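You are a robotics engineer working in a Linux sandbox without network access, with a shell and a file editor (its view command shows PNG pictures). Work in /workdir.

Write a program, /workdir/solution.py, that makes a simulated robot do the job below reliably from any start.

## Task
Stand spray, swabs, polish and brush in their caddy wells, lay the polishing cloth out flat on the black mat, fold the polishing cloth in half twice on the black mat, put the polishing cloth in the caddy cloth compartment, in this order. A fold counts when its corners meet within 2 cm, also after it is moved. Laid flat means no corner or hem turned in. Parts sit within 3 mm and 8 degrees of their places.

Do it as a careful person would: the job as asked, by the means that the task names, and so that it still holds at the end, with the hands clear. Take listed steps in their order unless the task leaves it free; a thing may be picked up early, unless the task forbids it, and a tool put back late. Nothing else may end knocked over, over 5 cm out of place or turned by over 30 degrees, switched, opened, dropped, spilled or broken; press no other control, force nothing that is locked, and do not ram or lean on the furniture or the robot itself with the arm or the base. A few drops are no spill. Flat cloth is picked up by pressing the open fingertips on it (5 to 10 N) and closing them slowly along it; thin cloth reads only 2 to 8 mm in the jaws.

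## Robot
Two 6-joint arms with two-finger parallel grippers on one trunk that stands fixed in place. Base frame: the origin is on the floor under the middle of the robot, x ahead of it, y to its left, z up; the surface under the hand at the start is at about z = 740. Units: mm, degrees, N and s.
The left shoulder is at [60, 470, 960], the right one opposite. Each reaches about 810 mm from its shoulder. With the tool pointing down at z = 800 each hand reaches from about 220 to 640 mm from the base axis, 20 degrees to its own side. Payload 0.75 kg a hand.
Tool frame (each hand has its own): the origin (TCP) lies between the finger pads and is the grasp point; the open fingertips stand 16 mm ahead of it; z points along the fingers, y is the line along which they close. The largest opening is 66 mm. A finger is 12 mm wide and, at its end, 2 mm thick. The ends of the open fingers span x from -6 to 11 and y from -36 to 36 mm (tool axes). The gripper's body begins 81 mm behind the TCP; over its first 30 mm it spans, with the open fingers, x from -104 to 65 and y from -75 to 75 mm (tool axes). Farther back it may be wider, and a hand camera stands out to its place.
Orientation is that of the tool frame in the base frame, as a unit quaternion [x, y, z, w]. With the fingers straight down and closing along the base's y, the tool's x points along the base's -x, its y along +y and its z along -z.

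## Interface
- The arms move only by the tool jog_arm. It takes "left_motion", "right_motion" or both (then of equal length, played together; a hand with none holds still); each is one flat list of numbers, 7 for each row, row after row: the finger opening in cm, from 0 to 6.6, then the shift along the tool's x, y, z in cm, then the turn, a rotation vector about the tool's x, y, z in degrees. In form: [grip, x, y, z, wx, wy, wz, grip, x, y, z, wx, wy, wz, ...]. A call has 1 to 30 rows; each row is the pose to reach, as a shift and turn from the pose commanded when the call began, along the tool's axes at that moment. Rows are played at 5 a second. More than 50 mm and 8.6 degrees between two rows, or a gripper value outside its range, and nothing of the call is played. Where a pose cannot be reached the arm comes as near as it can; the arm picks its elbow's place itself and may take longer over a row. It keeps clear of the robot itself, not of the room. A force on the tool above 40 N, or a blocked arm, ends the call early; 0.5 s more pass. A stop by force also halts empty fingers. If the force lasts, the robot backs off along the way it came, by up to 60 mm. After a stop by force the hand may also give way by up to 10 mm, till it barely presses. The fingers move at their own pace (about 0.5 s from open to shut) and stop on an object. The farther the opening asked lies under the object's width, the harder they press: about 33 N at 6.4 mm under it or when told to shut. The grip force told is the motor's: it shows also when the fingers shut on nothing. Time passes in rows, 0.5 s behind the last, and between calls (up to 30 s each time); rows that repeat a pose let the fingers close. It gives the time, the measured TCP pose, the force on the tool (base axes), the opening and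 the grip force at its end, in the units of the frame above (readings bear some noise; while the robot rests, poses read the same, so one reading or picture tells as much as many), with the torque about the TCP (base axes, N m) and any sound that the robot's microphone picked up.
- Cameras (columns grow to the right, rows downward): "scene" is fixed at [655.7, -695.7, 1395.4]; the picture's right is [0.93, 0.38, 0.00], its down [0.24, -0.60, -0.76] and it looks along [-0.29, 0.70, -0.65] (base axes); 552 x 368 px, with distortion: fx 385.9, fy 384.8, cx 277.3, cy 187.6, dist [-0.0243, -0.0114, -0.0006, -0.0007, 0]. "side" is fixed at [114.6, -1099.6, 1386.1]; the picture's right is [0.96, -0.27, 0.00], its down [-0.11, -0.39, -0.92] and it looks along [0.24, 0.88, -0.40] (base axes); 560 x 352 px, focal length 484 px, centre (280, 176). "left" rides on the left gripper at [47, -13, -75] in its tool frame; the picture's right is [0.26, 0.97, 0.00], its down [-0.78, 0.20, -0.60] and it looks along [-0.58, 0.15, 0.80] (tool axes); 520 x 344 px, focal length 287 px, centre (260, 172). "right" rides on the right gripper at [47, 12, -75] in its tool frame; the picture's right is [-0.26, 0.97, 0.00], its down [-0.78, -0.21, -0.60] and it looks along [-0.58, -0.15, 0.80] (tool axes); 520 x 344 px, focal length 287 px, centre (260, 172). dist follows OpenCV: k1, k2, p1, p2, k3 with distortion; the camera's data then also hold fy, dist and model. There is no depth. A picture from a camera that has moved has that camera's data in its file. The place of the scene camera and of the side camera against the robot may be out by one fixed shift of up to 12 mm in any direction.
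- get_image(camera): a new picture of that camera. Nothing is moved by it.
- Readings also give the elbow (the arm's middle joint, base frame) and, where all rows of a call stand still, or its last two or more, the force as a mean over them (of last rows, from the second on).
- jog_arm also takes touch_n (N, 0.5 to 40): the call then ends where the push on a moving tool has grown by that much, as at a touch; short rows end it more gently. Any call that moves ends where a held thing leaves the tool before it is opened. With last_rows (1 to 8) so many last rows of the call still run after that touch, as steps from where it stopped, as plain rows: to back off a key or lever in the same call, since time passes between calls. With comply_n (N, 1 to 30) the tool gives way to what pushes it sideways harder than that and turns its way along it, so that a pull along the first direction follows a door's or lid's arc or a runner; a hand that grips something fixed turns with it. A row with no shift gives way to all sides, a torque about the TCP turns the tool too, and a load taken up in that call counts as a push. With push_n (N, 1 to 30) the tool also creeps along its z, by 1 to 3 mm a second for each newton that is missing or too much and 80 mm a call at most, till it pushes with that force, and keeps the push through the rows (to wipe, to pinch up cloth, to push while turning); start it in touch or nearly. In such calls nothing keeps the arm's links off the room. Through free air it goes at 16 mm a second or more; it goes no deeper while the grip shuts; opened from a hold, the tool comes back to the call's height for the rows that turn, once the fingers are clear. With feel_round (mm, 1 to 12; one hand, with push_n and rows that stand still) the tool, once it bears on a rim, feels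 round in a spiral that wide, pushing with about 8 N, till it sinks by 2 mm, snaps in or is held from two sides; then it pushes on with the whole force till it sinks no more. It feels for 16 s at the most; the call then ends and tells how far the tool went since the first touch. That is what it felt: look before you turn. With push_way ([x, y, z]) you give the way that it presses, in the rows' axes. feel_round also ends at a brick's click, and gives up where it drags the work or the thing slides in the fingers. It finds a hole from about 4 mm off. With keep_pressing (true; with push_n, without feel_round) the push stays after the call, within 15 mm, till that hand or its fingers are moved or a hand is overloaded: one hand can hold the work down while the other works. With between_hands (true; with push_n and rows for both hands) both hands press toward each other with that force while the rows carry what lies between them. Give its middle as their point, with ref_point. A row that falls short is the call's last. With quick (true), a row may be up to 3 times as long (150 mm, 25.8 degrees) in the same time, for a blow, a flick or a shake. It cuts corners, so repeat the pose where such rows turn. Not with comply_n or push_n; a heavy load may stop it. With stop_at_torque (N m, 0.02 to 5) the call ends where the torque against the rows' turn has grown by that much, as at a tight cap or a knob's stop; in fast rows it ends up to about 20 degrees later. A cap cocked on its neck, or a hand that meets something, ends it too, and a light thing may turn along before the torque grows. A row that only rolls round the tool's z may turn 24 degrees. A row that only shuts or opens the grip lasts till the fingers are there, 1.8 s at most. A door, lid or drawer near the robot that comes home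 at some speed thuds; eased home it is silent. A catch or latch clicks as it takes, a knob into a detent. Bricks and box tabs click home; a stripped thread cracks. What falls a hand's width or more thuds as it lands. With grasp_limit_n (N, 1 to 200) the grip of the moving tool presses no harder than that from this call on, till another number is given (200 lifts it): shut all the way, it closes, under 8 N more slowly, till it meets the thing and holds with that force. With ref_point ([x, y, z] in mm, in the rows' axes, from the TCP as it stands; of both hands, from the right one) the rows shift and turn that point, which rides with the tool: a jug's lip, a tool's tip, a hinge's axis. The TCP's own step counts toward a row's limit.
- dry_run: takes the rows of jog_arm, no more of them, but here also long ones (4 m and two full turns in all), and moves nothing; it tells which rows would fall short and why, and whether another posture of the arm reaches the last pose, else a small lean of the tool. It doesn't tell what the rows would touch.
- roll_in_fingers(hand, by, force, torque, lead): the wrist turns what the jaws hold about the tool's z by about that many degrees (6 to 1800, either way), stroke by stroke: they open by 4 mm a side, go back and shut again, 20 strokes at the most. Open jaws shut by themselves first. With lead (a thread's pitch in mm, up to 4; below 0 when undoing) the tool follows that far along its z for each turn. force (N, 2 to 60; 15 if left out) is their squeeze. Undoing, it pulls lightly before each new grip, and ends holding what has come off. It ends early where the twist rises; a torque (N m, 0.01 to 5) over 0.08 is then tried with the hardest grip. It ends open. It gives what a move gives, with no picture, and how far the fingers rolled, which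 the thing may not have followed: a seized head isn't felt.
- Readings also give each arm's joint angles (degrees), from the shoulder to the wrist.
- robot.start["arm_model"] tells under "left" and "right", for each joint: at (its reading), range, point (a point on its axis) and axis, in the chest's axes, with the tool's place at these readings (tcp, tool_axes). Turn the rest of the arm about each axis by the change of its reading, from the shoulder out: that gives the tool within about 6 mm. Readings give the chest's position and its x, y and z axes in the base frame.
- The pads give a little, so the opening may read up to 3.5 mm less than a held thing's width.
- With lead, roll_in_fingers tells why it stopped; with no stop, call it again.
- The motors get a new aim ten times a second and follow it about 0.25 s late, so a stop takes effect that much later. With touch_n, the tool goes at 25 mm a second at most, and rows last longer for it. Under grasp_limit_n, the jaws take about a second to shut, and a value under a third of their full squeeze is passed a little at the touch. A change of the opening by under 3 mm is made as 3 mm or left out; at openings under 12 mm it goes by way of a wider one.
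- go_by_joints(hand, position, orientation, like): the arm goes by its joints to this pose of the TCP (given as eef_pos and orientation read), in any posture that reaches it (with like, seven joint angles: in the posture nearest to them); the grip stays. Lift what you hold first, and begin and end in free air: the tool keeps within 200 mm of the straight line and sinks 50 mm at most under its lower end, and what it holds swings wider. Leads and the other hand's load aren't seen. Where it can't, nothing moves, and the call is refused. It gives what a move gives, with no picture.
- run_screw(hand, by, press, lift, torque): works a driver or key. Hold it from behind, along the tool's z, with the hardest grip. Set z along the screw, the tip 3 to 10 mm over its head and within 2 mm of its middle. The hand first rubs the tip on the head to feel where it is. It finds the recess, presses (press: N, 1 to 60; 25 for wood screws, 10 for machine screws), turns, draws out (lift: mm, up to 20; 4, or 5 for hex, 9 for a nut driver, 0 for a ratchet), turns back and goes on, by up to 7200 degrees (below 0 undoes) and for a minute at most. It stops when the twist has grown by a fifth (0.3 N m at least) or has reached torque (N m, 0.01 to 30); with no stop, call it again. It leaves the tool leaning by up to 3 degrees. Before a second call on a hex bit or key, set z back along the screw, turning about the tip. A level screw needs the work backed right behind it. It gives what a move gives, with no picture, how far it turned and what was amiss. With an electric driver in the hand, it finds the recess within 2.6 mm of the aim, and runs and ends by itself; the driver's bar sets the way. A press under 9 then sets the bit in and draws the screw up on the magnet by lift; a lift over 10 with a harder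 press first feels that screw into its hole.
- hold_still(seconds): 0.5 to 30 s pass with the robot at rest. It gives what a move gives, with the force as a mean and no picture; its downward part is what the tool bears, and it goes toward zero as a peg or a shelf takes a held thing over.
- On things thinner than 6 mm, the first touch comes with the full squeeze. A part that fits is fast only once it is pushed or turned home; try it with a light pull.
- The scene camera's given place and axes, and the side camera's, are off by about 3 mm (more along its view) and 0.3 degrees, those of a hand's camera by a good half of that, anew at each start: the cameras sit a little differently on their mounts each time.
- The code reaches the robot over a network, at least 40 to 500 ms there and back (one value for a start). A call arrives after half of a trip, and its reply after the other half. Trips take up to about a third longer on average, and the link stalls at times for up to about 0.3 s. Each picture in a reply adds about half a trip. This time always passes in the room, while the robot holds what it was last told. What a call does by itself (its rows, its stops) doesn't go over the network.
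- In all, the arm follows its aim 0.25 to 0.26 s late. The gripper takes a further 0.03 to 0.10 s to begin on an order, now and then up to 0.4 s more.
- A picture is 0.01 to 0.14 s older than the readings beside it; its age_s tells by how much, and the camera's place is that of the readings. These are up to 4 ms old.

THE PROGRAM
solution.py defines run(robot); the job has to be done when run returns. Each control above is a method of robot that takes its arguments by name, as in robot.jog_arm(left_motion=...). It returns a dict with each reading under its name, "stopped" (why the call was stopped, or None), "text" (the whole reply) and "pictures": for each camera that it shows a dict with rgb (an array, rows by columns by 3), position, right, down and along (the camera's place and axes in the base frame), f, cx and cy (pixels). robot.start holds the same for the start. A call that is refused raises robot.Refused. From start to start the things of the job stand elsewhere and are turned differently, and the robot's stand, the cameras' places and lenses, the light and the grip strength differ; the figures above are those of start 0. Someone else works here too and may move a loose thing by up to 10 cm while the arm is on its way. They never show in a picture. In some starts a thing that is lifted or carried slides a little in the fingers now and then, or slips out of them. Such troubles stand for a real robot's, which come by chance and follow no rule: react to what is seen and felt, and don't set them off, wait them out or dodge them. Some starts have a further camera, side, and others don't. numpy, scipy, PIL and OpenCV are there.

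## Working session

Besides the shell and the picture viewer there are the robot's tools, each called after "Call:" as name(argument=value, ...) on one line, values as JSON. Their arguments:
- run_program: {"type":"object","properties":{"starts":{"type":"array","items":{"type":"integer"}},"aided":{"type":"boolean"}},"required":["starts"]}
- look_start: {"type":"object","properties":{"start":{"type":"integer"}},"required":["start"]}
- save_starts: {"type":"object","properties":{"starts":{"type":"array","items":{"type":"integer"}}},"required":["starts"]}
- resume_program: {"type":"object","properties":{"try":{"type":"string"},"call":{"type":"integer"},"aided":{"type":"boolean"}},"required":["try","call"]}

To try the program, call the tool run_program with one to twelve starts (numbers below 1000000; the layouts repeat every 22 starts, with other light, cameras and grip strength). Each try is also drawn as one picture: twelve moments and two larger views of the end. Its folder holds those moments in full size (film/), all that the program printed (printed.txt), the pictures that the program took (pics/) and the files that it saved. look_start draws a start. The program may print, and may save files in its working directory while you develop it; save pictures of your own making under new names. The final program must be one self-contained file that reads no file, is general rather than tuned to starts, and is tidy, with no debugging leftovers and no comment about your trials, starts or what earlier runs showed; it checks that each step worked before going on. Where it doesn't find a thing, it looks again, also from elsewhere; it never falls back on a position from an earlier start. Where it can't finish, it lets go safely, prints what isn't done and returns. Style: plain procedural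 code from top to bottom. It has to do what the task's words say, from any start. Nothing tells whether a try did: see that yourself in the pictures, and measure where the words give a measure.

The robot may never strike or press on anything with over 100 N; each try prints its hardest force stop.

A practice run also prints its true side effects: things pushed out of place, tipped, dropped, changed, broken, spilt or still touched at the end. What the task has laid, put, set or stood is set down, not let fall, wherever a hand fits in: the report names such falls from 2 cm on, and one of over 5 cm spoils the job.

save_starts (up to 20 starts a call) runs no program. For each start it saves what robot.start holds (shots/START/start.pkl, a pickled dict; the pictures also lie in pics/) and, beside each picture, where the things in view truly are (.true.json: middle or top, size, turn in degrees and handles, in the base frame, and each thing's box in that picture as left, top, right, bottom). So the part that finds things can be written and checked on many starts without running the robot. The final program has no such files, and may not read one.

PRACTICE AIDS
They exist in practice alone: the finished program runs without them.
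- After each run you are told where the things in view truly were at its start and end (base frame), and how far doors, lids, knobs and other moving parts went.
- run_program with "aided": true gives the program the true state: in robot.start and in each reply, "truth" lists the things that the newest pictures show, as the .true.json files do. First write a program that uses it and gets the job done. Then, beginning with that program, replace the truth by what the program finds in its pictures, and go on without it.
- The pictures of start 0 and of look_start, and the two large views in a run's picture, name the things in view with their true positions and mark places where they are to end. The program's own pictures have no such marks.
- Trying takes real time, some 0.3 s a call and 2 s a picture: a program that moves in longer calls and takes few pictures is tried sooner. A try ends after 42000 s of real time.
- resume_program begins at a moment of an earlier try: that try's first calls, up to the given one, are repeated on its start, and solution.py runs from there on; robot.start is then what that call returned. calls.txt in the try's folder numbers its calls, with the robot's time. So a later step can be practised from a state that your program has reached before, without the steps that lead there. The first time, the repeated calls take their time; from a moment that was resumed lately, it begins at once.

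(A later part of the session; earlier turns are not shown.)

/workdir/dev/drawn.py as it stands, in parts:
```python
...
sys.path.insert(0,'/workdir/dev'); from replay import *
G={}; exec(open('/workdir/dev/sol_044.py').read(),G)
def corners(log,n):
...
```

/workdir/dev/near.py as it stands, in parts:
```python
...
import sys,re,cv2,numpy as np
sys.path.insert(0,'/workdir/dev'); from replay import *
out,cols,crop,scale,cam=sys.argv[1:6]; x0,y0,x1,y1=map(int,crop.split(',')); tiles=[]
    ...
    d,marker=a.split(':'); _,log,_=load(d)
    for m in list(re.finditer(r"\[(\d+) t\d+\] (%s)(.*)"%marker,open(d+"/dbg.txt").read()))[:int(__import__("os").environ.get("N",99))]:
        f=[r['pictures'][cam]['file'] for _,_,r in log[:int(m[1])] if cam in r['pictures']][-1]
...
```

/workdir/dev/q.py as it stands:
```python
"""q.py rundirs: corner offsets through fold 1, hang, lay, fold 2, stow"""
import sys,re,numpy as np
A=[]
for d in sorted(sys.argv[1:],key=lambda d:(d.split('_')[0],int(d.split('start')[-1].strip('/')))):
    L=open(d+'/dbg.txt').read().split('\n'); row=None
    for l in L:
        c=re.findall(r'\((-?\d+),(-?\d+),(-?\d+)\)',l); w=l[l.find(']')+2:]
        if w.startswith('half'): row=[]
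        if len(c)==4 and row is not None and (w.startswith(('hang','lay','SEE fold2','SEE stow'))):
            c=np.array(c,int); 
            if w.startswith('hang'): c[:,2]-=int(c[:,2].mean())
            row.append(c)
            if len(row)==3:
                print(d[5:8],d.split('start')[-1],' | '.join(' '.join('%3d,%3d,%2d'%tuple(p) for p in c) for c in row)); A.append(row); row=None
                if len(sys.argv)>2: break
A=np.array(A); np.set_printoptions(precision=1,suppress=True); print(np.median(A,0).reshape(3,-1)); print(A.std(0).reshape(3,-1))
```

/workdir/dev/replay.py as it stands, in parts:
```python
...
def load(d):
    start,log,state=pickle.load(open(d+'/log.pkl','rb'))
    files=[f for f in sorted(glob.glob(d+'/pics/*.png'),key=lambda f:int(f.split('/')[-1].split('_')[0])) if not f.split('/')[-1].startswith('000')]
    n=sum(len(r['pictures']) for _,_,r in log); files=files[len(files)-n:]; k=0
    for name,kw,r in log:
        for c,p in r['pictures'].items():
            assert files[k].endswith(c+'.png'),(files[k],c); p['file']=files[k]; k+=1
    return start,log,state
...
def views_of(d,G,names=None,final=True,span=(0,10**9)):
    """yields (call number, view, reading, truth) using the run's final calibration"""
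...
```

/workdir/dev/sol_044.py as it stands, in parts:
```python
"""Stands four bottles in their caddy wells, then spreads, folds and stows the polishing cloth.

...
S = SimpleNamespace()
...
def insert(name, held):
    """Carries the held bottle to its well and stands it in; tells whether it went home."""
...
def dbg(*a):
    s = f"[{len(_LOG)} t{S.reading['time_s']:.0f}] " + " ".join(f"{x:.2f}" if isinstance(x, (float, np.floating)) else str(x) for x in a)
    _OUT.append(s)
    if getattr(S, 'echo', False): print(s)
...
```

```bash
cd /workdir; python dev/sum.py runs/047_* 2>&1 | grep -v -E '^ *[0-9]+ (-|pull|spread|draw|uncurl) ' | sed 's/steps=14,//; s/TRY //g' | cut -c1-260; python dev/drawn.py runs/047_* | cut -c1-250; python dev/q.py runs/047_*
```

```text
== 047_start836 {n=4,open=23.0} real 2050 
 378 iron s1.01 301x302 S291,295,298,299 d6,3,3,2 h2 o1.00 D296,291,295,297,416,418 top11 | LOSTl; shut [1.7,2.0];
 423 fold1 s0.51 152x304 S145,296,147,300 d3,3,5,2 h1 o0.52 D3,6,295,297,297,296 top11 (3,148,2)(0,-147,5)(-5,-149,1)(1,149,1) | beyond 2.50; shut 3.00  D1,5,295,295,296,295 top20; tip 38 [46,74,103,131] D2,5,282,285,284,283 top40; LOSTr;
 523 fold2 s0.27 162x153 S150,137,158,143 d3,10,7,3 h2 o0.26 D17,15,10,4,18,15 top20 (-10,4,2)(-4,2,11)(8,-1,2)(6,-5,1) | shut [3.0];
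 561 stow s0.25 160x150 S137,135,158,140 d9,1,11,5 h8 o0.25 D12,11,8,2,11,13 top27 (-5,5,6)(-4,2,14)(4,-3,7)(5,-4,5) |
== 047_start837 {n=5,open=19.0} real 2001 
 382 iron s1.01 302x302 S291,297,298,296 d5,2,2,1 h3 o1.00 D296,289,297,298,414,420 top7 | shut [2.0,1.7];
 425 fold1 s0.51 152x303 S145,297,148,300 d2,2,4,2 h1 o0.52 D3,6,296,297,296,297 top11 (3,148,3)(1,-148,4)(-5,-149,1)(1,149,1) | beyond 4.50; shut 3.10  D2,5,295,296,296,296 top18; tip 41 [39,62,84,106,128] D2,5,281,284,282,283 top39;
 534 fold2 s0.26 158x153 S149,144,154,144 d5,5,7,1 h2 o0.26 D9,8,9,5,13,6 top19 (-6,4,1)(0,1,8)(6,-3,4)(1,-2,3) | shut [3.1];
 571 stow s0.25 158x151 S146,146,150,142 d6,0,8,4 h9 o0.26 D9,7,10,4,13,6 top24 (-4,6,5)(-1,0,13)(3,-5,9)(2,-1,7) |
== 047_start843 {n=4,open=23.0} real 1940 
 379 iron s1.00 302x303 S293,297,295,296 d4,1,1,2 h3 o1.00 D295,288,297,297,413,419 top8 | shut [2.3,1.9];
 422 fold1 s0.50 149x303 S143,298,142,299 d1,4,7,1 h1 o0.51 D5,5,296,299,296,299 top12 (4,148,1)(1,-149,3)(-4,-149,1)(-1,150,1) | beyond 6.00; shut 3.00  D4,5,296,297,294,298 top17; tip 41 [39,69,99,128] D4,5,283,286,284,285 top40; LOSTr;
 524 fold2 s0.27 160x155 S152,144,155,144 d3,7,4,2 h2 o0.26 D5,10,6,5,9,8 top27 (-3,1,2)(-3,2,8)(6,0,3)(1,-3,2) | shut [3.0];
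 561 stow s0.26 156x158 S148,155,146,139 d4,2,6,6 h3 o0.26 D8,8,11,5,13,7 top24 (-4,6,6)(-2,-2,13)(4,-5,8)(2,1,7) |
== 047_start844 {n=5,open=19.0} real 2424 
 380 iron s1.00 302x301 S286,296,296,297 d5,5,2,3 h3 o0.99 D296,286,296,297,415,417 top8 | shut [1.5,1.5];
 423 fold1 s0.51 152x303 S141,298,145,302 d3,4,6,1 h1 o0.51 D4,5,296,298,298,296 top11 (5,149,1)(-1,-148,3)(-5,-150,1)(1,148,1) | beyond 1.00; shut 4.20  D2,3,295,296,296,295 top19; tip 36 [69,83,98,112,127] D2,3,287,289,288,289 top37; LOSTr;
 532 fold2 s0.27 157x158 S146,150,152,141 d4,8,6,5 h2 o0.26 D5,25,16,7,9,20 top23 (1,-1,3)(-15,5,6)(10,0,6)(4,-4,5) | shut [3.0];
 570 stow s0.25 153x150 S140,145,149,139 d5,4,6,3 h2 o0.25 D4,20,16,3,5,20 top25 (2,0,7)(-14,4,11)(6,0,10)(5,-3,9) |
== 047_start846 {n=4,open=23.0} real 2068 
 382 iron s1.01 304x303 S293,296,299,296 d5,4,1,1 h2 o1.00 D296,292,296,296,416,418 top7 | shut [1.8,1.8]; OOR;
 425 fold1 s0.51 152x304 S141,296,147,301 d2,8,3,4 h2 o0.51 D4,9,293,297,300,290 top13 (6,149,3)(-1,-144,4)(-8,-151,1)(3,147,1) | beyond 6.50; beyond 9.00; beyond 4.00; shut 3.60  D3,7,293,296,298,291 top20; tip 37 [51,77,102,127] D3,7,288,293,293,288 top38;
 538 fold2 s0.27 164x153 S143,145,159,142 d5,9,8,3 h1 o0.26 D5,17,8,10,15,9 top22 (-4,3,1)(-6,1,9)(10,-4,2)(0,0,2) | shut [2.9];
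 577 stow s0.26 159x160 S142,156,140,131 d15,3,11,6 h5 o0.25 D5,12,14,13,18,10 top28 (-6,6,5)(-2,-3,15)(8,-6,9)(-1,4,7) |
== 047_start848 {n=5,open=19.0} real 1779 
 377 iron s1.01 307x303 S291,297,298,296 d7,0,2,1 h4 o0.99 D296,284,297,296,412,418 top8 | shut [2.4,2.6];
 420 fold1 s0.52 154x305 S143,300,147,301 d3,4,5,3 h1 o0.52 D4,12,296,295,296,296 top13 (4,148,3)(0,-148,13)(-5,-148,1)(1,148,1) | beyond 3.50; shut 2.90  D3,14,294,296,295,295 top17; tip 43 [39,62,85,108,130] D2,13,281,282,280,282 top39;
 530 fold2 s0.26 159x153 S150,149,146,143 d3,4,9,3 h4 o0.26 D30,12,11,16,19,24 top23 (-5,13,2)(-1,6,10)(6,-2,3)(0,-17,2) | shut [3.6];
 568 stow s0.26 160x158 S151,155,147,140 d4,2,5,5 h6 o0.26 D30,11,15,13,20,20 top21 (-5,15,6)(0,3,15)(5,-3,7)(0,-15,6) |
== 047_start851 {n=4,open=23.0} real 2198 
 377 iron s1.00 301x302 S286,296,296,297 d5,4,2,3 h2 o0.99 D297,285,297,297,414,417 top7 | shut [2.2,2.2];
 421 fold1 s0.51 152x304 S144,298,146,300 d2,3,4,2 h1 o0.51 D4,5,296,296,296,296 top9 (3,148,3)(1,-148,5)(-3,-148,1)(-1,148,1) | beyond 6.50; beyond 6.00; shut 2.90  D2,4,296,296,296,296 top17; tip 41 [39,69,98,128] D3,4,286,287,286,288 top37; LOSTr;
 527 fold2 s0.27 157x157 S151,145,151,144 d4,5,9,3 h2 o0.26 D7,7,13,8,15,7 top20 (-6,5,2)(1,-2,10)(6,-4,5)(-1,0,3) | shut [2.4];
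 566 stow s0.26 155x161 S143,155,147,133 d14,2,8,4 h7 o0.26 D7,6,19,14,21,13 top23 (-5,10,6)(0,-6,15)(5,-9,11)(0,5,8) |
== 047_start852 {n=5,open=19.0} real 3198 
 379 iron s1.00 303x302 S285,295,295,296 d7,4,2,2 h3 o0.98 D295,285,298,296,411,419 top8 | LOSTr; shut [1.7,1.2];
 424 fold1 s0.51 152x304 S143,296,147,301 d0,8,3,2 h3 o0.51 D4,12,297,296,300,293 top15 (7,150,2)(1,-147,1)(-11,-150,2)(4,147,1) | beyond 7.50; beyond 7.00; beyond 2.00; shut 2.90  D2,11,294,296,298,292 top20; tip 38 [45,66,86,106,127] D2,12,288,293,293,288 to
 542 slip s0.43 159x266 S132,261,149,253 d1,14,3,3 h11 o0.43 D4,17,244,263,259,248 top37 |
 574 straighten s0.51 153x305 S131,298,150,299 d7,9,2,4 h2 o0.51 D2,11,290,298,298,290 top16 | beyond 2.50; shut 3.60  D2,10,288,296,296,288 top19; tip 39 [45,66,86,107,127] D2,10,274,283,283,275 top39;
 683 fold2 s0.27 165x153 S154,128,160,141 d4,14,11,3 h3 o0.26 D25,16,6,25,22,22 top26 (-7,10,1)(-2,6,2)(14,0,1)(-5,-16,1) | shut [2.9];
 721 stow s0.26 159x157 S139,149,142,144 d5,10,13,7 h3 o0.26 D20,12,11,7,20,12 top30 (-8,10,6)(-4,1,12)(8,-4,10)(4,-7,5) |
== 047_start853 {n=4,open=23.0} real 2080 
 386 iron s1.01 302x302 S291,297,297,298 d6,3,2,2 h3 o1.00 D295,288,296,298,416,417 top7 | shut [2.4,2.1];
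 429 fold1 s0.51 153x304 S142,296,148,299 d2,5,4,1 h1 o0.51 D2,8,295,298,299,294 top13 (3,149,2)(0,-146,5)(-5,-151,1)(1,148,1) | beyond 8.00; beyond 5.00; shut 3.80  D1,7,294,297,298,293 top16; tip 44 [39,68,97,126] D1,8,289,294,294,288 top38;
 536 fold2 s0.27 160x159 S149,144,152,144 d4,6,11,4 h4 o0.27 D4,14,13,14,18,10 top22 (-5,6,2)(-2,-3,12)(10,-5,4)(-2,3,3) | shut [3.1];
 574 stow s0.27 157x162 S150,156,148,140 d6,2,8,4 h3 o0.26 D5,11,17,13,18,15 top22 (-5,7,6)(-2,-5,18)(7,-6,11)(0,5,7) |
== 047_start854 {n=5,open=19.0} real 2172 
 384 iron s1.00 304x301 S291,295,296,294 d4,4,2,2 h4 o0.99 D294,290,296,296,411,420 top7 | shut [2.2,2.2];
 428 fold1 s0.50 150x303 S143,296,146,300 d2,4,3,1 h2 o0.51 D5,6,295,296,295,297 top11 (3,147,3)(3,-149,3)(-4,-148,1)(-2,149,1) | beyond 7.00; beyond 8.00; beyond 0.50; shut 2.20  D5,4,293,296,292,297 top17; tip 39 [45,64,84,103,123] D5,4,290,294,289,295 top39
 552 fold2 s0.27 163x154 S145,139,160,142 d4,7,10,5 h3 o0.27 D16,19,7,1,18,17 top24 (-7,4,1)(-9,4,8)(8,-5,7)(7,-3,6) | shut [2.2];
 589 stow s0.27 159x164 S142,162,148,130 d12,8,14,2 h2 o0.27 D15,15,15,11,24,13 top21 (-6,10,5)(-7,-3,13)(7,-9,10)(6,2,11) |
== 047_start855 {n=4,open=23.0} real 2267 
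 408 iron s1.01 301x302 S291,296,297,297 d5,3,2,2 h2 o1.00 D295,289,296,297,414,419 top7 | shut [1.8,2.0]; OOR;
 453 fold1 s0.51 152x303 S141,297,147,300 d3,3,4,3 h1 o0.52 D3,8,296,298,299,295 top16 (2,149,2)(3,-147,4)(-5,-150,1)(-1,148,1) | beyond 6.00; shut 3.00  D2,8,297,296,298,295 top19; tip 39 [51,76,100,125] D2,8,285,287,288,283 top38;
 558 fold2 s0.26 157x154 S148,149,146,144 d5,5,6,3 h4 o0.26 D4,11,10,12,16,7 top17 (-2,6,2)(-2,0,10)(4,-8,6)(0,3,3) | shut [4.4];
 595 stow s0.25 156x152 S145,148,149,139 d9,2,5,5 h8 o0.25 D5,11,8,11,16,6 top25 (-3,6,6)(-2,0,12)(4,-9,8)(1,2,7) |
== 047_start856 {n=5,open=19.0} real 2087 
 419 iron s0.99 303x301 S287,294,295,296 d5,3,2,2 h4 o0.99 D295,287,296,297,411,420 top7 | shut [2.5,2.3];
 464 fold1 s0.50 151x303 S141,297,145,299 d1,4,5,2 h2 o0.51 D3,4,296,297,295,298 top11 (3,148,1)(1,-149,3)(-3,-148,1)(0,149,1) | beyond 7.00; beyond 8.00; beyond 3.00; shut 4.00  D4,3,294,297,294,297 top17; tip 41 [45,65,85,106,126] D4,3,290,294,291,293 top38;
 589 fold2 s0.27 159x154 S150,144,147,144 d3,5,11,4 h1 o0.26 D32,10,10,15,21,22 top20 (-9,13,2)(-2,5,2)(6,-1,1)(5,-16,2) | shut [3.1];
 626 stow s0.26 160x159 S137,157,147,136 d10,1,15,2 h4 o0.26 D36,7,15,15,22,20 top26 (-8,17,6)(-1,3,6)(4,-2,5)(5,-17,6) |
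047_836  6, 6/ 6, 7 | ^ -4 3.0 29,29/20,19 | ^ +1 3.6 30,30/34,32 | ^ +3 3.6 39,37/36,34 | ^ +2 4.6 37,35/41,41 | 4.3 36,34/42,41 | => d+0.8 gap14
047_837 10, 9/ 5, 5 | ^+11 4.4 16,15/18,17 | ^ -8 3.4 19,19/19,18 | ^ -3 3.1 21,22/24,23 | ^ +1 3.4 23,22/29,28 | ^ +4 4.4 23,23/29,28 | 4.1 23,23/30,29 | => d+1.9 gap6
047_843  7, 7/ 7, 6 | ^+11 3.8 12,12/17,14 | ^ -6 3.8 23,23/29,26 | ^ -0 3.0 25,24/31,27 | ^ +2 4.6 25,26/34,27 | 3.8 25,25/40,32 | => d+0.1 gap6
047_844  5, 3/ 4, 5 | ^ -8 6.5 17,15/13,10 | ^-10 3.4 27,24/23,16 | ^ -9 3.4 25,23/40,26 | ^ -4 3.0 25,25/40,26 | ^ -3 4.6 25,25/41,27 | 3.8 25,25/41,27 | => d-2.5 gap14
047_846  4, 2/ 1, 3 | ^ -9 2.9 20,14/12,10 | ^ -8 3.1 24,17/22,23 | ^ +1 3.6 25,21/23,24 | ^+nan 4.7 27,22/33,29 | 3.9 27,23/33,29 | => d+1.8 gap10
047_848  8, 6/ 8, 7 | ^+12 4.6 22,20/14,12 | ^ -1 3.8 35,31/18,16 | ^ -2 3.1 38,36/32,28 | ^ -0 4.3 39,40/35,32 | ^+nan 4.6 39,39/36,35 | 3.8 39,38/36,35 | => d+0.2 gap6
047_851  5, 4/ 4, 5 | ^+11 3.6 15,16/12,10 | ^ -6 2.9 32,31/22,20 | ^-10 3.6 36,37/29,26 | ^ -3 4.8 35,36/38,36 | 3.8 35,35/41,39 | => d+3.1 gap5
047_852  5, 2/ 3, 2 | ^ +2 4.3 17, 9/15,10 | ^-12 3.1 23,13/19,14 | ^ -3 4.1 29,20/29,19 | ^ +3 3.6 29,20/35,23 | ^ +1 7.0 29,20/35,24 | 7.0 29,20/36,25 | 6.7 29,21/36,25 | 6.7 30,23/35,24 | => slip
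047_852  8, 8/ 7, 7 | ^ +9 3.6 18,17/14,13 | ^ +3 3.1 27,22/19,18 | ^ +3 3.4 28,22/28,26 | ^ +4 3.1 29,24/29,27 | ^ +1 4.3 30,25/30,27 | 3.8 30,25/31,28 | => d+1.5 gap9
047_853  4, 3/ 2, 1 | ^+10 3.8 13, 9/14,10 | ^ -5 3.5 20,16/20,17 | ^ +2 3.5 23,21/27,24 | ^ +5 4.5 26,23/29,27 | 3.8 24,22/29,28 | => d+4.0 gap7
047_854  7, 4/-1,-1 | ^ +3 3.5 17,13/14, 8 | ^-14 5.4 23,19/20,12 | ^-10 4.1 24,20/25,18 | ^ +0 3.5 26,23/27,19 | ^ +2 4.3 28,25/28,23 | 3.8 28,25/37,24 | => d+0.1 gap15
047_855  7, 7/ 4, 4 | ^ -5 4.0 20,18/15,14 | ^ -9 3.5 23,21/19,18 | ^ -3 3.2 27,24/28,25 | ^ +4 4.5 29,28/33,36 | 4.3 36,35/33,35 | => d+2.6 gap4
047_856  3, 1/ 3, 1 | ^ -5 3.2 15,15/12,10 | ^-11 3.2 22,21/15,12 | ^ -7 3.4 25,24/20,18 | ^ +1 3.2 25,26/23,21 | ^ +3 4.7 26,27/23,21 | 4.1 26,26/23,21 | => d+0.1 gap11
047 836 -27,  9,-1  30,  1,16  20, -4,-6 -23, -6,-8 |  -8,  2, 2  -6,  0,11   7,  1, 2   7, -3, 1 | -10,  4, 2  -4,  2,11   8, -1, 2   6, -5, 1
047 837 -22, 11,-5  28, -2,15  18, -6, 0 -23, -3,-8 |  -7,  3, 1  -2,  2,12   8, -2, 7   2, -2, 4 |  -6,  4, 1   0,  1, 8   6, -3, 4   1, -2, 3
047 843 -11,  6,-5  20,  0,19  11, -5,-2 -19,  0,-10 |  -3,  0, 3  -5,  3,16   6,  1,10   1, -3, 6 |  -3,  1, 2  -3,  2, 8   6,  0, 3   1, -3, 2
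047 844 -23,  3,-9  19,  8,24  18,  0,-4 -13,-10,-10 |   2, -1, 3 -17,  2, 7   9,  3, 5   6, -4, 4 |   1, -1, 3 -15,  5, 6  10,  0, 6   4, -4, 5
047 846  -9,  2,-6  11,  7,20   9, -4,-5 -11, -5,-9 |  -3,  2, 1  -8,  0, 9  10, -2, 2   0,  0, 3 |  -4,  3, 1  -6,  1, 9  10, -4, 2   0,  0, 2
047 848  -7,  3,-6  14,  6,15   4,  0,-1 -12, -9,-7 |  -4, 10, 3  -7,  7, 9   6, -1, 3   5,-17, 2 |  -5, 13, 2  -1,  6,10   6, -2, 3   0,-17, 2
047 851  -7,  4,-2  10,  1,11   5, -5,-2  -9,  0,-6 |  -6,  4, 2   0,  0,17   8, -3,12  -1, -1, 7 |  -6,  5, 2   1, -2,10   6, -4, 5  -1,  0, 3
047 852 -22,  8,-1  30,  6,19  18, -7,-7 -26, -8,-8 |  -7,  8, 1  -5,  6, 2  12,  4, 1  -1,-18, 1 |  -7, 10, 1  -2,  6, 2  14,  0, 1  -5,-16, 1
047 853  -9,  3,-3  13,  1,13   8, -3,-3 -12,  0,-7 |  -6,  5, 2  -2, -3,15  10, -4, 7  -2,  2, 3 |  -5,  6, 2  -2, -3,12  10, -5, 4  -2,  3, 3
047 854 -22,  8, 0  24,  2,16  16, -8,-6 -18, -1,-8 |  -8,  4, 1  -9,  2, 8   9, -4, 6   8, -2, 6 |  -7,  4, 1  -9,  4, 8   8, -5, 7   7, -3, 6
047 855  -8,  4,-4  19,  3,16   0, -7,-3 -12,  0,-6 |  -4,  6, 2  -3,  0,10   7, -8, 6  -1,  3, 3 |  -2,  6, 2  -2,  0,10   4, -8, 6   0,  3, 3
047 856 -15,  8,-3  21,  2,14  11, -2,-1 -16, -7,-8 |  -7, 10, 2  -5,  5, 3   5,  0, 1   7,-14, 3 |  -9, 13, 2  -2,  5, 2   6, -1, 1   5,-16, 2
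[[-13.    5.   -3.5  19.5   2.   16.   11.   -4.5  -3.  -14.5  -4.   -8. ]
 [ -6.    4.    2.   -5.    2.    9.5   8.   -1.5   5.5   1.5  -2.5   3. ]
 [ -5.5   4.5   2.   -2.    2.    8.5   7.   -2.5   3.5   0.5  -3.    2.5]]
[[7.2 2.8 2.5 6.8 3.  3.4 6.3 2.5 2.2 5.3 3.7 1.3]
 [2.8 3.4 0.8 4.2 2.8 4.5 1.9 3.2 3.4 3.6 6.9 1.8]
 [2.9 4.2 0.6 4.2 2.9 3.1 2.6 2.4 1.9 3.4 7.  1.4]]
```

```bash
cd /workdir && cat dev/near.py | head -30; cat > dev/hang.py <<'EOF'
"""hang.py out markers half scale cols run_start ...: scene pictures round the cloth at the markers after the last 'half'"""
import sys,re,cv2,numpy as np
sys.path.insert(0,'/workdir/dev'); from replay import *
G={}; exec(open('/workdir/dev/sol_044.py').read(),G)
out,marker,half,scale,cols=sys.argv[1:6]; half=int(half); tiles=[]
for a in sys.argv[6:]:
    d='runs/'+a.replace('_','_start'); T=open(d+'/dbg.txt').read(); T=T[T.rindex('] half')-14:]
    for m in list(re.finditer(r"\[(\d+) t\d+\] (%s)"%marker,T))[:len(marker.split('|'))]:
        n=int(m[1]); _,v,r,t=list(views_of(d,G,['scene'],span=(n-1,n)))[-1]
        c=G['project'](v,np.array(t['polishing cloth']['centre'],float)).astype(int)
        im=cv2.copyMakeBorder(v.raw[...,::-1],99,99,99,99,0)[c[1]+99-half:c[1]+99+half,c[0]+99-half:c[0]+99+half].astype(np.float32)
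        im=cv2.resize(im,None,fx=float(scale),fy=float(scale),interpolation=cv2.INTER_CUBIC); b,g,r=np.moveaxis(im,-1,0); k=((b-r)>25)&(b>90); L=cv2.GaussianBlur(im.mean(2),(0,0),1.5)
        e=np.clip(165+(L-np.median(L[k]))*2.2,30,255); im=np.where(k[...,None],np.stack([e,e*0.9,e*0.7],-1),im).clip(0,255).astype(np.uint8)
        cv2.putText(im,a+' '+m[2],(4,14),0,0.45,(0,255,255),1); tiles.append(im)
cols=int(cols); tiles+=[tiles[0]*0]*(-len(tiles)%cols)
cv2.imwrite(out,np.vstack([np.hstack(tiles[i:i+cols]) for i in range(0,len(tiles),cols)]))
EOF
python dev/hang.py view/a.png 'half|hang|lay' 62 2.2 6 047_848 047_856 047_852 047_844 047_843 047_851 045_422 045_425
```

```text
"""near.py out cols crop scale cam rundir:marker ... : picture of that camera taken last before each marker line"""
import sys,re,cv2,numpy as np
sys.path.insert(0,'/workdir/dev'); from replay import *
out,cols,crop,scale,cam=sys.argv[1:6]; x0,y0,x1,y1=map(int,crop.split(',')); tiles=[]
for a in sys.argv[6:]:
    d,marker=a.split(':'); _,log,_=load(d)
    for m in list(re.finditer(r"\[(\d+) t\d+\] (%s)(.*)"%marker,open(d+"/dbg.txt").read()))[:int(__import__("os").environ.get("N",99))]:
        f=[r['pictures'][cam]['file'] for _,_,r in log[:int(m[1])] if cam in r['pictures']][-1]
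        im=cv2.imread(f).astype(np.float32)[y0:y1,x0:x1]; b,g,r=np.moveaxis(im,-1,0); k=((b-r)>25)&(b>90); L=cv2.GaussianBlur(im.mean(2),(0,0),0.8)
        if k.sum()>100: e=np.clip(175+(L-np.median(L[k]))*2.5,30,255); im=np.where(k[...,None],np.stack([e,e*0.9,e*0.7],-1),im)
        im=cv2.resize(im.astype(np.uint8),None,fx=float(scale),fy=float(scale),interpolation=cv2.INTER_CUBIC if float(scale)>1 else cv2.INTER_AREA)
        cv2.putText(im,d.split('start')[-1]+' '+(m[2]+m[3])[:24],(4,14),0,0.45,(0,255,255),1); tiles.append(im)
cols=int(cols); tiles+=[tiles[0]*0]*(-len(tiles)%cols)
cv2.imwrite(out,np.vstack([np.hstack(tiles[i:i+cols]) for i in range(0,len(tiles),cols)]))
```

View /workdir/view/a.png

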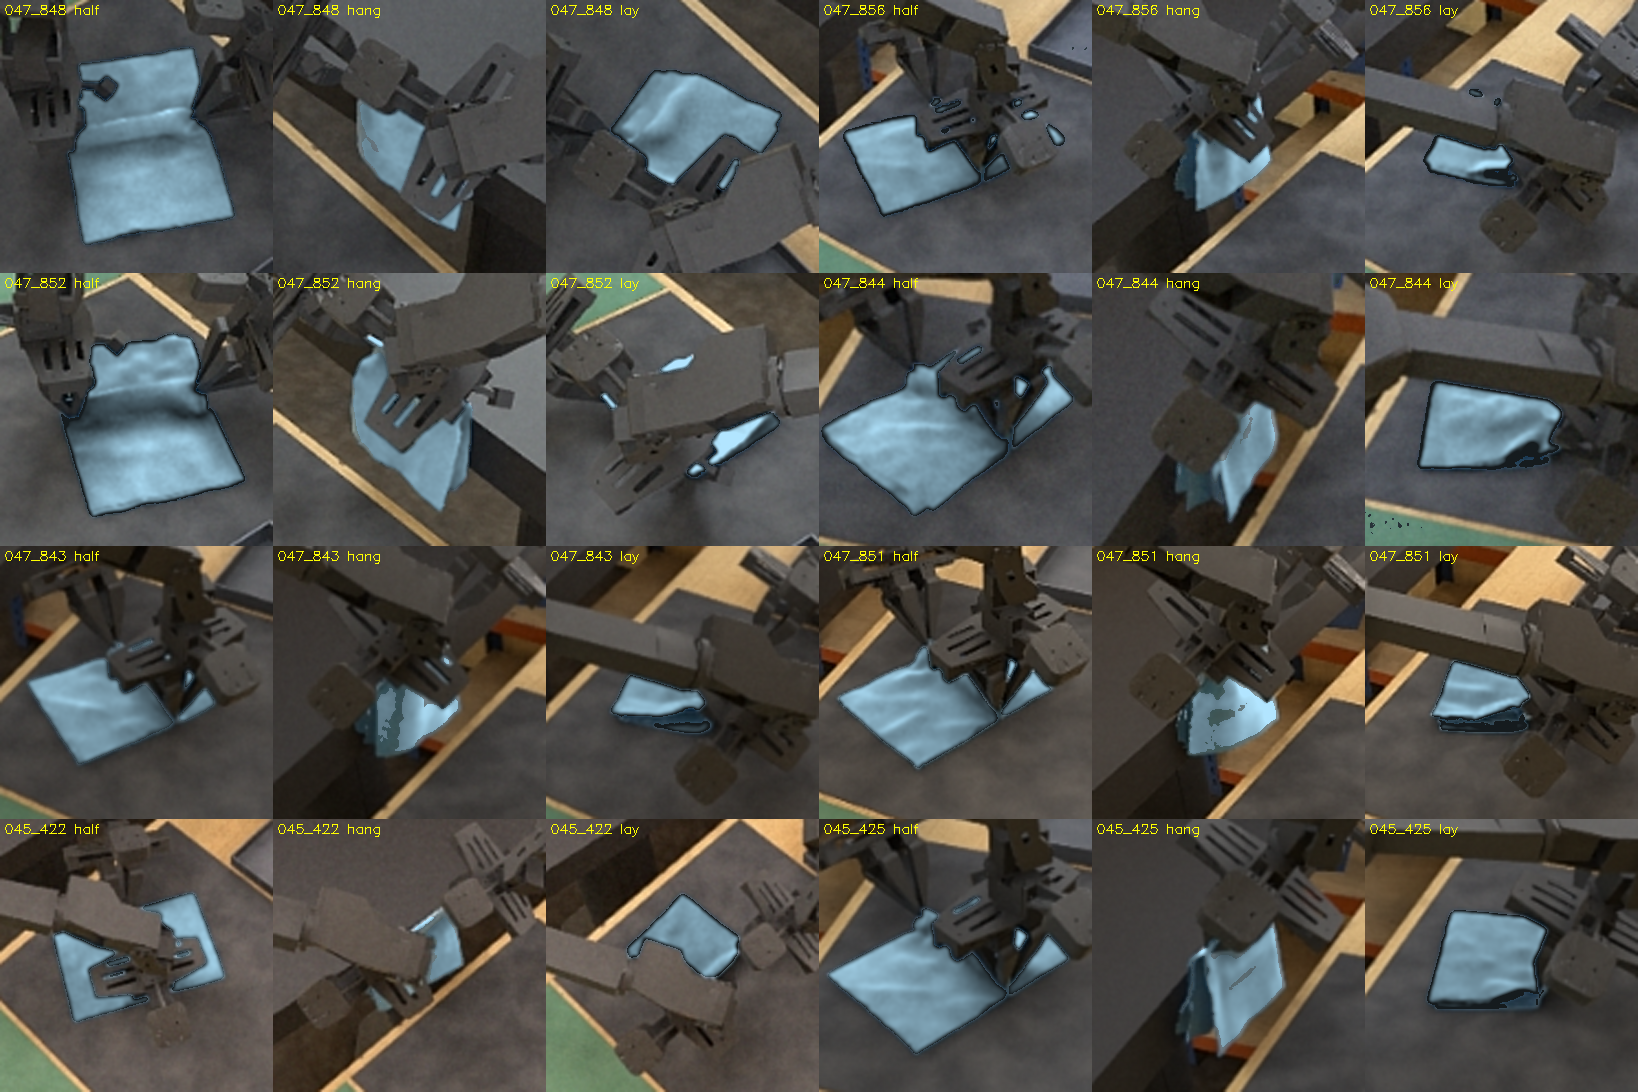

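```bash
cd /workdir && cat > dev/stat2.py <<'EOF'
"""stat2.py rundirs: one line per fold-2 attempt"""
import sys,re,numpy as np
sys.path.insert(0,'/workdir/dev'); from replay import *
G={}; exec(open('/workdir/dev/sol_044.py').read(),G); S=G['S']
def corners(log,n):
    for _,_,r in log[:n][::-1]:
        for t in r.get('truth',[]):
            if t['name'].startswith('polishing'): return np.array(t['own_corners'])
def tip(log,n,h):
    S.reading=[r for _,_,r in log[:n] if 'left_eef_pos' in r][-1]; p,a=G['pose'](h); return p+16*a[:,2]
for d in sorted(sys.argv[1:]):
    L=open(d+'/dbg.txt').read().split('\n'); log=None; out=None
    for l in L:
        m=re.match(r'\[(\d+) t\d+\] (.*)',l)
        if not m: continue
        n,w=int(m[1]),m[2]
        if w.startswith('SEE'):
            c=re.findall(r'\((-?\d+),(-?\d+),(-?\d+)\)',l)
            if out and 'tip' in out:
                if len(c)==4: c=np.array(c,int); e=(c[1]+c[2]-c[0]-c[3])/2; out+=' => e%+3.0f,%+3.0f gap%2d D%d'%(e[0],e[1],(c[2]+c[3]-c[0]-c[1])[0]/2,G['norm'](c[:,None]-c).max())
                else: out+=' => '+w.split()[1]
                print(out,' b',B)
            out=None
            if w.split()[1] in('fold1','straighten'):
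                if not log: _,log,st=load(d); S.x=st['x']
                c0=corners(log,n); u=G['unit']((c0[0]+c0[3]-c0[1]-c0[2])[:2]); v=np.array([u[1],-u[0]]); B=''; k=0; t0=None
                out='%s_%-4s off%+4.1f pro%+3.0f'%(d[5:8],d.split('start')[-1],(c0[0]-c0[3]+c0[1]-c0[2])[:2]@u/2,(c0[0]-c0[3]+c0[1]-c0[2])[:2]@v/2)
        elif out and w.startswith('TRY beyond'):
            t=tip(log,n,'left'); t0=t if t0 is None else t0; B+=' %s(%+.0f,%+.0f)'%(w.split()[-1][:3],(t-t0)[:2]@v,(corners(log,n)-c0)[:,:2].mean(0)@v)
        elif out and w.startswith('shut'):
            ts=tip(log,n,'left'); shut=' L%s at%+4.1f'%(w.split()[1][:3],(ts-c0.mean(0))[:2]@u)
        elif out and w.startswith('TRY tip'):
            dr=((corners(log,n)-c0)[:,:2]@u)*[-1,1,1,-1]; t=tip(log,n,'left')
            out+=shut+' tip in%+3.0f side%+3.0f h%2.0f hem%+3.0f draw%4.1f lag%4.1f s%s'%((t-ts)[:2]@v,(t-ts)[:2]@u,t[2]-740,(corners(log,n)-c0)[:,:2].mean(0)@v,dr[2:].mean(),dr[:2].mean()-dr[2:].mean(),re.search(r'\[(\d+)',w)[1])
        elif out and w.startswith('step'):
            dr=((corners(log,n)-c0)[:,:2]@u)*[-1,1,1,-1]; k+=1
            if k==1: out+=' | %s at%+3.0f lag%4.1f'%(w.split()[1][:3],(tip(log,n,'right')-c0.mean(0))[:2]@u,dr[:2].mean()-dr[2:].mean())
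EOF
python dev/stat2.py runs/045_* runs/046_* runs/047_* | cut -c1-200
```

```text
045_421  off+4.7 pro +1 L2.6 at+1.5 tip in-15 side +2 h27 hem-18 draw 7.7 lag 0.6 s46 | 3.0 at +1 lag 2.2 => slip  b  1.0(+0,+0) 4.0(+5,+0)
045_421  off+4.7 pro +0 L2.6 at-3.7 tip in-13 side +5 h27 hem-15 draw 8.9 lag 1.8 s51 | 4.0 at +2 lag 8.4 => e+10, +0 gap17 D27  b  3.0(+0,-0)
045_422  off+2.9 pro +3 L4.0 at-2.3 tip in -7 side +3 h27 hem-19 draw 4.3 lag 0.8 s45 | 4.5 at -2 lag 1.5 => e -0, +3 gap 5 D11  b  3.5(+0,-0)
045_423  off+6.1 pro +2 L2.5 at-3.1 tip in-14 side +3 h27 hem-16 draw 4.0 lag 1.1 s63 | 3.9 at +3 lag 1.4 => e +7, -8 gap11 D23  b  4.5(+0,+0)
045_424  off-1.8 pro +5 L4.1 at-4.8 tip in -9 side +4 h27 hem-15 draw 3.7 lag 1.7 s39 | 4.8 at -5 lag 1.7 => e -3, +3 gap10 D18  b  7.0(+0,+0) 5.0(-4,+0)
045_425  off-0.1 pro +4 L2.7 at+0.1 tip in-11 side +4 h27 hem-20 draw 6.0 lag 0.4 s39 | 4.2 at +4 lag 1.4 => e +4, -1 gap 5 D10  b  3.0(+0,+0)
045_427  off-0.3 pro +6 L3.8 at-12.0 tip in -9 side +4 h26 hem-18 draw 3.8 lag 0.5 s45 | 4.3 at -7 lag 0.5 => e+12, +2 gap17 D30  b  6.5(+0,-0) 6.0(-1,-0)
045_428  off-0.6 pro +4 L4.3 at-0.4 tip in-11 side +1 h27 hem-18 draw 5.9 lag-0.0 s45 | 4.0 at +2 lag 1.5 => e +2, +0 gap11 D15  b  4.5(+0,+0)
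045_431  off-1.8 pro +4 L3.1 at-1.6 tip in -9 side +3 h28 hem-18 draw 3.3 lag 0.6 s45 | 3.7 at -1 lag 3.5 => slip  b  1.0(+0,+0)
045_431  off-1.4 pro +2 L2.2 at-5.7 tip in -8 side +7 h26 hem-13 draw 8.7 lag 0.0 s58 | 3.7 at +2 lag 0.7 => e +3, +8 gap16 D19  b  0.0(+0,-0)
045_432  off-1.8 pro +2 L3.0 at+1.5 tip in -9 side +2 h27 hem-20 draw 6.1 lag 0.0 s39 | 4.2 at +1 lag 0.7 => e +8, -5 gap10 D20  b  5.5(+0,+0)
045_437  off-0.9 pro +6 L2.7 at-14.7 tip in -7 side +4 h27 hem-16 draw 3.7 lag 0.4 s51 | 4.1 at-10 lag 1.5 => e +0, +3 gap 9 D13  b  6.5(+0,+0) 7.5(-1,-0) 3.5(-6,-1)
045_438  off-1.0 pro +4 L3.9 at-20.0 tip in-17 side+14 h26 hem-18 draw 3.0 lag 1.2 s45 | 3.4 at -6 lag 2.2 => slip  b  8.0(+0,-0) 5.0(-3,-0)
045_438  off-0.5 pro +1 L2.7 at-13.2 tip in-13 side +7 h27 hem-15 draw11.2 lag 0.3 s45 | 3.4 at -5 lag 1.0 => slip  b  0.0(+0,-0)
045_439  off-2.9 pro +7 L2.4 at-13.4 tip in -3 side +4 h27 hem-18 draw 2.1 lag 0.3 s45 | 4.4 at -9 lag 1.1 => e +2, +0 gap10 D16  b  7.0(+0,+0) 7.5(-1,-1) 4.5(-6,-1)
046_794  off-2.3 pro +4 L2.6 at-10.4 tip in-11 side +7 h28 hem-22 draw 2.4 lag-0.2 s39 | 3.3 at -3 lag 1.6 => e +2, +0 gap 9 D12  b  7.5(+0,+0) 4.5(-3,-0)
046_795  off+4.6 pro +6 L2.5 at-4.0 tip in -8 side +7 h27 hem-17 draw 3.5 lag 0.8 s45 | 4.5 at +3 lag 0.8 => e +2, +4 gap11 D15  b  5.5(+0,+1)
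046_796  off-2.3 pro +4 L3.2 at-2.6 tip in-10 side +3 h27 hem-19 draw 7.0 lag-0.2 s51 | 4.2 at -3 lag 0.3 => e +2, +6 gap11 D16  b  3.5(+0,-0)
046_798  off-4.8 pro +5 L3.0 at-2.5 tip in-11 side +1 h26 hem-20 draw 3.9 lag 0.7 s39 | 3.3 at -1 lag 2.6 => e +6, -4 gap 4 D14  b  5.5(+0,+0)
046_801  off+0.2 pro +4 L2.5 at-13.3 tip in -9 side +6 h26 hem-16 draw 2.9 lag 1.1 s51 | 3.5 at -9 lag 3.1 => e +2, +2 gap 7 D12  b  8.0(+0,-0) 3.5(-4,-0)
046_803  off+1.5 pro +5 L3.5 at-6.3 tip in -8 side +3 h26 hem-17 draw 4.0 lag 1.1 s39 | 3.0 at -4 lag 1.5 => e +3, -7 gap 7 D15  b  7.5(+0,+0) 4.5(-3,+0)
046_805  off-1.7 pro +2 L2.4 at-2.0 tip in-12 side +2 h27 hem-19 draw 5.3 lag 0.0 s45 | 3.1 at -2 lag 1.3 => slip  b  3.5(+0,+0)
046_806  off+3.9 pro +7 L3.4 at-4.7 tip in -8 side +6 h28 hem-16 draw 2.7 lag 2.8 s39 | 3.6 at -0 lag 7.2 => e -3, +4 gap17 D26  b  7.5(+0,+0) 4.5(-3,+0)
046_816  off+0.5 pro +4 L2.9 at-7.2 tip in-12 side +4 h27 hem-21 draw 5.4 lag 0.0 s39 | 3.5 at -8 lag 1.5 => e +6, -6 gap10 D21  b  6.0(+0,-0)
046_817  off-2.5 pro +4 L2.8 at-3.3 tip in-10 side +5 h28 hem-16 draw 5.7 lag 0.3 s45 | 3.1 at -0 lag 1.2 => e +1, +2 gap 8 D11  b  4.0(+0,-0)
046_820  off-2.1 pro +5 L3.0 at-5.0 tip in-12 side +3 h27 hem-16 draw 4.8 lag 0.6 s39 | 3.3 at -5 lag 0.7 => e +4, +0 gap 6 D11  b  4.0(+0,+0)
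046_825  off-1.7 pro +3 L4.0 at-6.3 tip in-10 side +4 h27 hem-18 draw 5.3 lag 1.5 s39 | 4.3 at -2 lag 1.9 => e +6, -3 gap 3 D11  b  4.5(+0,+0)
047_836  off+0.6 pro +4 L3.0 at-0.8 tip in-13 side +3 h27 hem-19 draw 6.4 lag-0.2 s46 | 3.0 at -4 lag 0.5 => e +4, +1 gap14 D18  b  2.5(+0,+0)
047_837  off-0.4 pro +4 L3.1 at-10.7 tip in-12 side +6 h27 hem-19 draw 6.8 lag 0.4 s39 | 4.4 at -7 lag 0.8 => e +6, -2 gap 6 D14  b  4.5(+0,+0)
047_843  off-1.5 pro +5 L3.0 at+0.2 tip in -9 side +2 h28 hem-22 draw 6.4 lag 0.4 s39 | 3.8 at +4 lag 1.4 => e +2, +2 gap 6 D10  b  6.0(+0,+0)
047_844  off+1.2 pro +5 L4.2 at-1.1 tip in -8 side +3 h27 hem-17 draw 4.2 lag 0.3 s69 | 6.5 at -1 lag 2.1 => e -5, +5 gap14 D25  b  1.0(+0,-0)
047_846  off+4.7 pro +5 L3.6 at-5.2 tip in -6 side +4 h27 hem-19 draw 2.3 lag 0.3 s51 | 2.9 at -2 lag 3.6 => e +4, -3 gap10 D18  b  6.5(+0,-0) 9.0(+1,-1) 4.0(-5,-2)
047_848  off-0.1 pro +4 L2.9 at-4.5 tip in-12 side +2 h29 hem-23 draw 6.7 lag 1.1 s39 | 4.6 at -6 lag 2.2 => e +5, +4 gap 6 D30  b  3.5(+0,-0)
047_851  off-0.2 pro +4 L2.9 at-6.0 tip in-10 side +6 h28 hem-22 draw 4.5 lag 0.3 s39 | 3.6 at -3 lag 0.7 => e +7, -6 gap 5 D15  b  6.5(+0,-0) 6.0(+1,-1)
047_852  off+3.5 pro +7 L2.9 at-4.6 tip in -3 side +3 h27 hem-19 draw 1.8 lag 2.2 s45 | 4.3 at +2 lag 6.7 => slip  b  7.5(+0,+0) 7.0(-3,-1) 2.0(-8,-2)
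047_852  off+4.3 pro +4 L3.6 at-0.9 tip in -7 side +2 h28 hem-17 draw 7.7 lag 0.0 s45 | 3.6 at +0 lag 1.2 => e+12, +6 gap 9 D26  b  2.5(+0,-0)
047_853  off+3.0 pro +3 L3.8 at-8.8 tip in -5 side +4 h28 hem-18 draw 2.2 lag 0.7 s39 | 3.8 at -5 lag 3.6 => e +8, -8 gap 7 D18  b  8.0(+0,+0) 5.0(-5,-0)
047_854  off-1.4 pro +5 L2.2 at-8.5 tip in -2 side +7 h28 hem-21 draw 1.5 lag 1.4 s45 | 3.5 at -1 lag 4.7 => e -0, -1 gap15 D19  b  7.0(+0,-0) 8.0(-1,-1) 0.5(-8,-1)
047_855  off+2.0 pro +5 L3.0 at-12.6 tip in-12 side +4 h28 hem-15 draw 5.6 lag-0.1 s51 | 4.0 at-11 lag 1.7 => e +2, -8 gap 4 D15  b  6.0(+0,+0)
047_856  off-1.2 pro +4 L4.0 at-12.5 tip in -6 side +5 h26 hem-21 draw 1.3 lag 1.8 s45 | 3.2 at -8 lag 1.3 => e +4, +4 gap11 D32  b  7.0(+0,+0) 8.0(-1,-1) 3.0(-6,-2)
```

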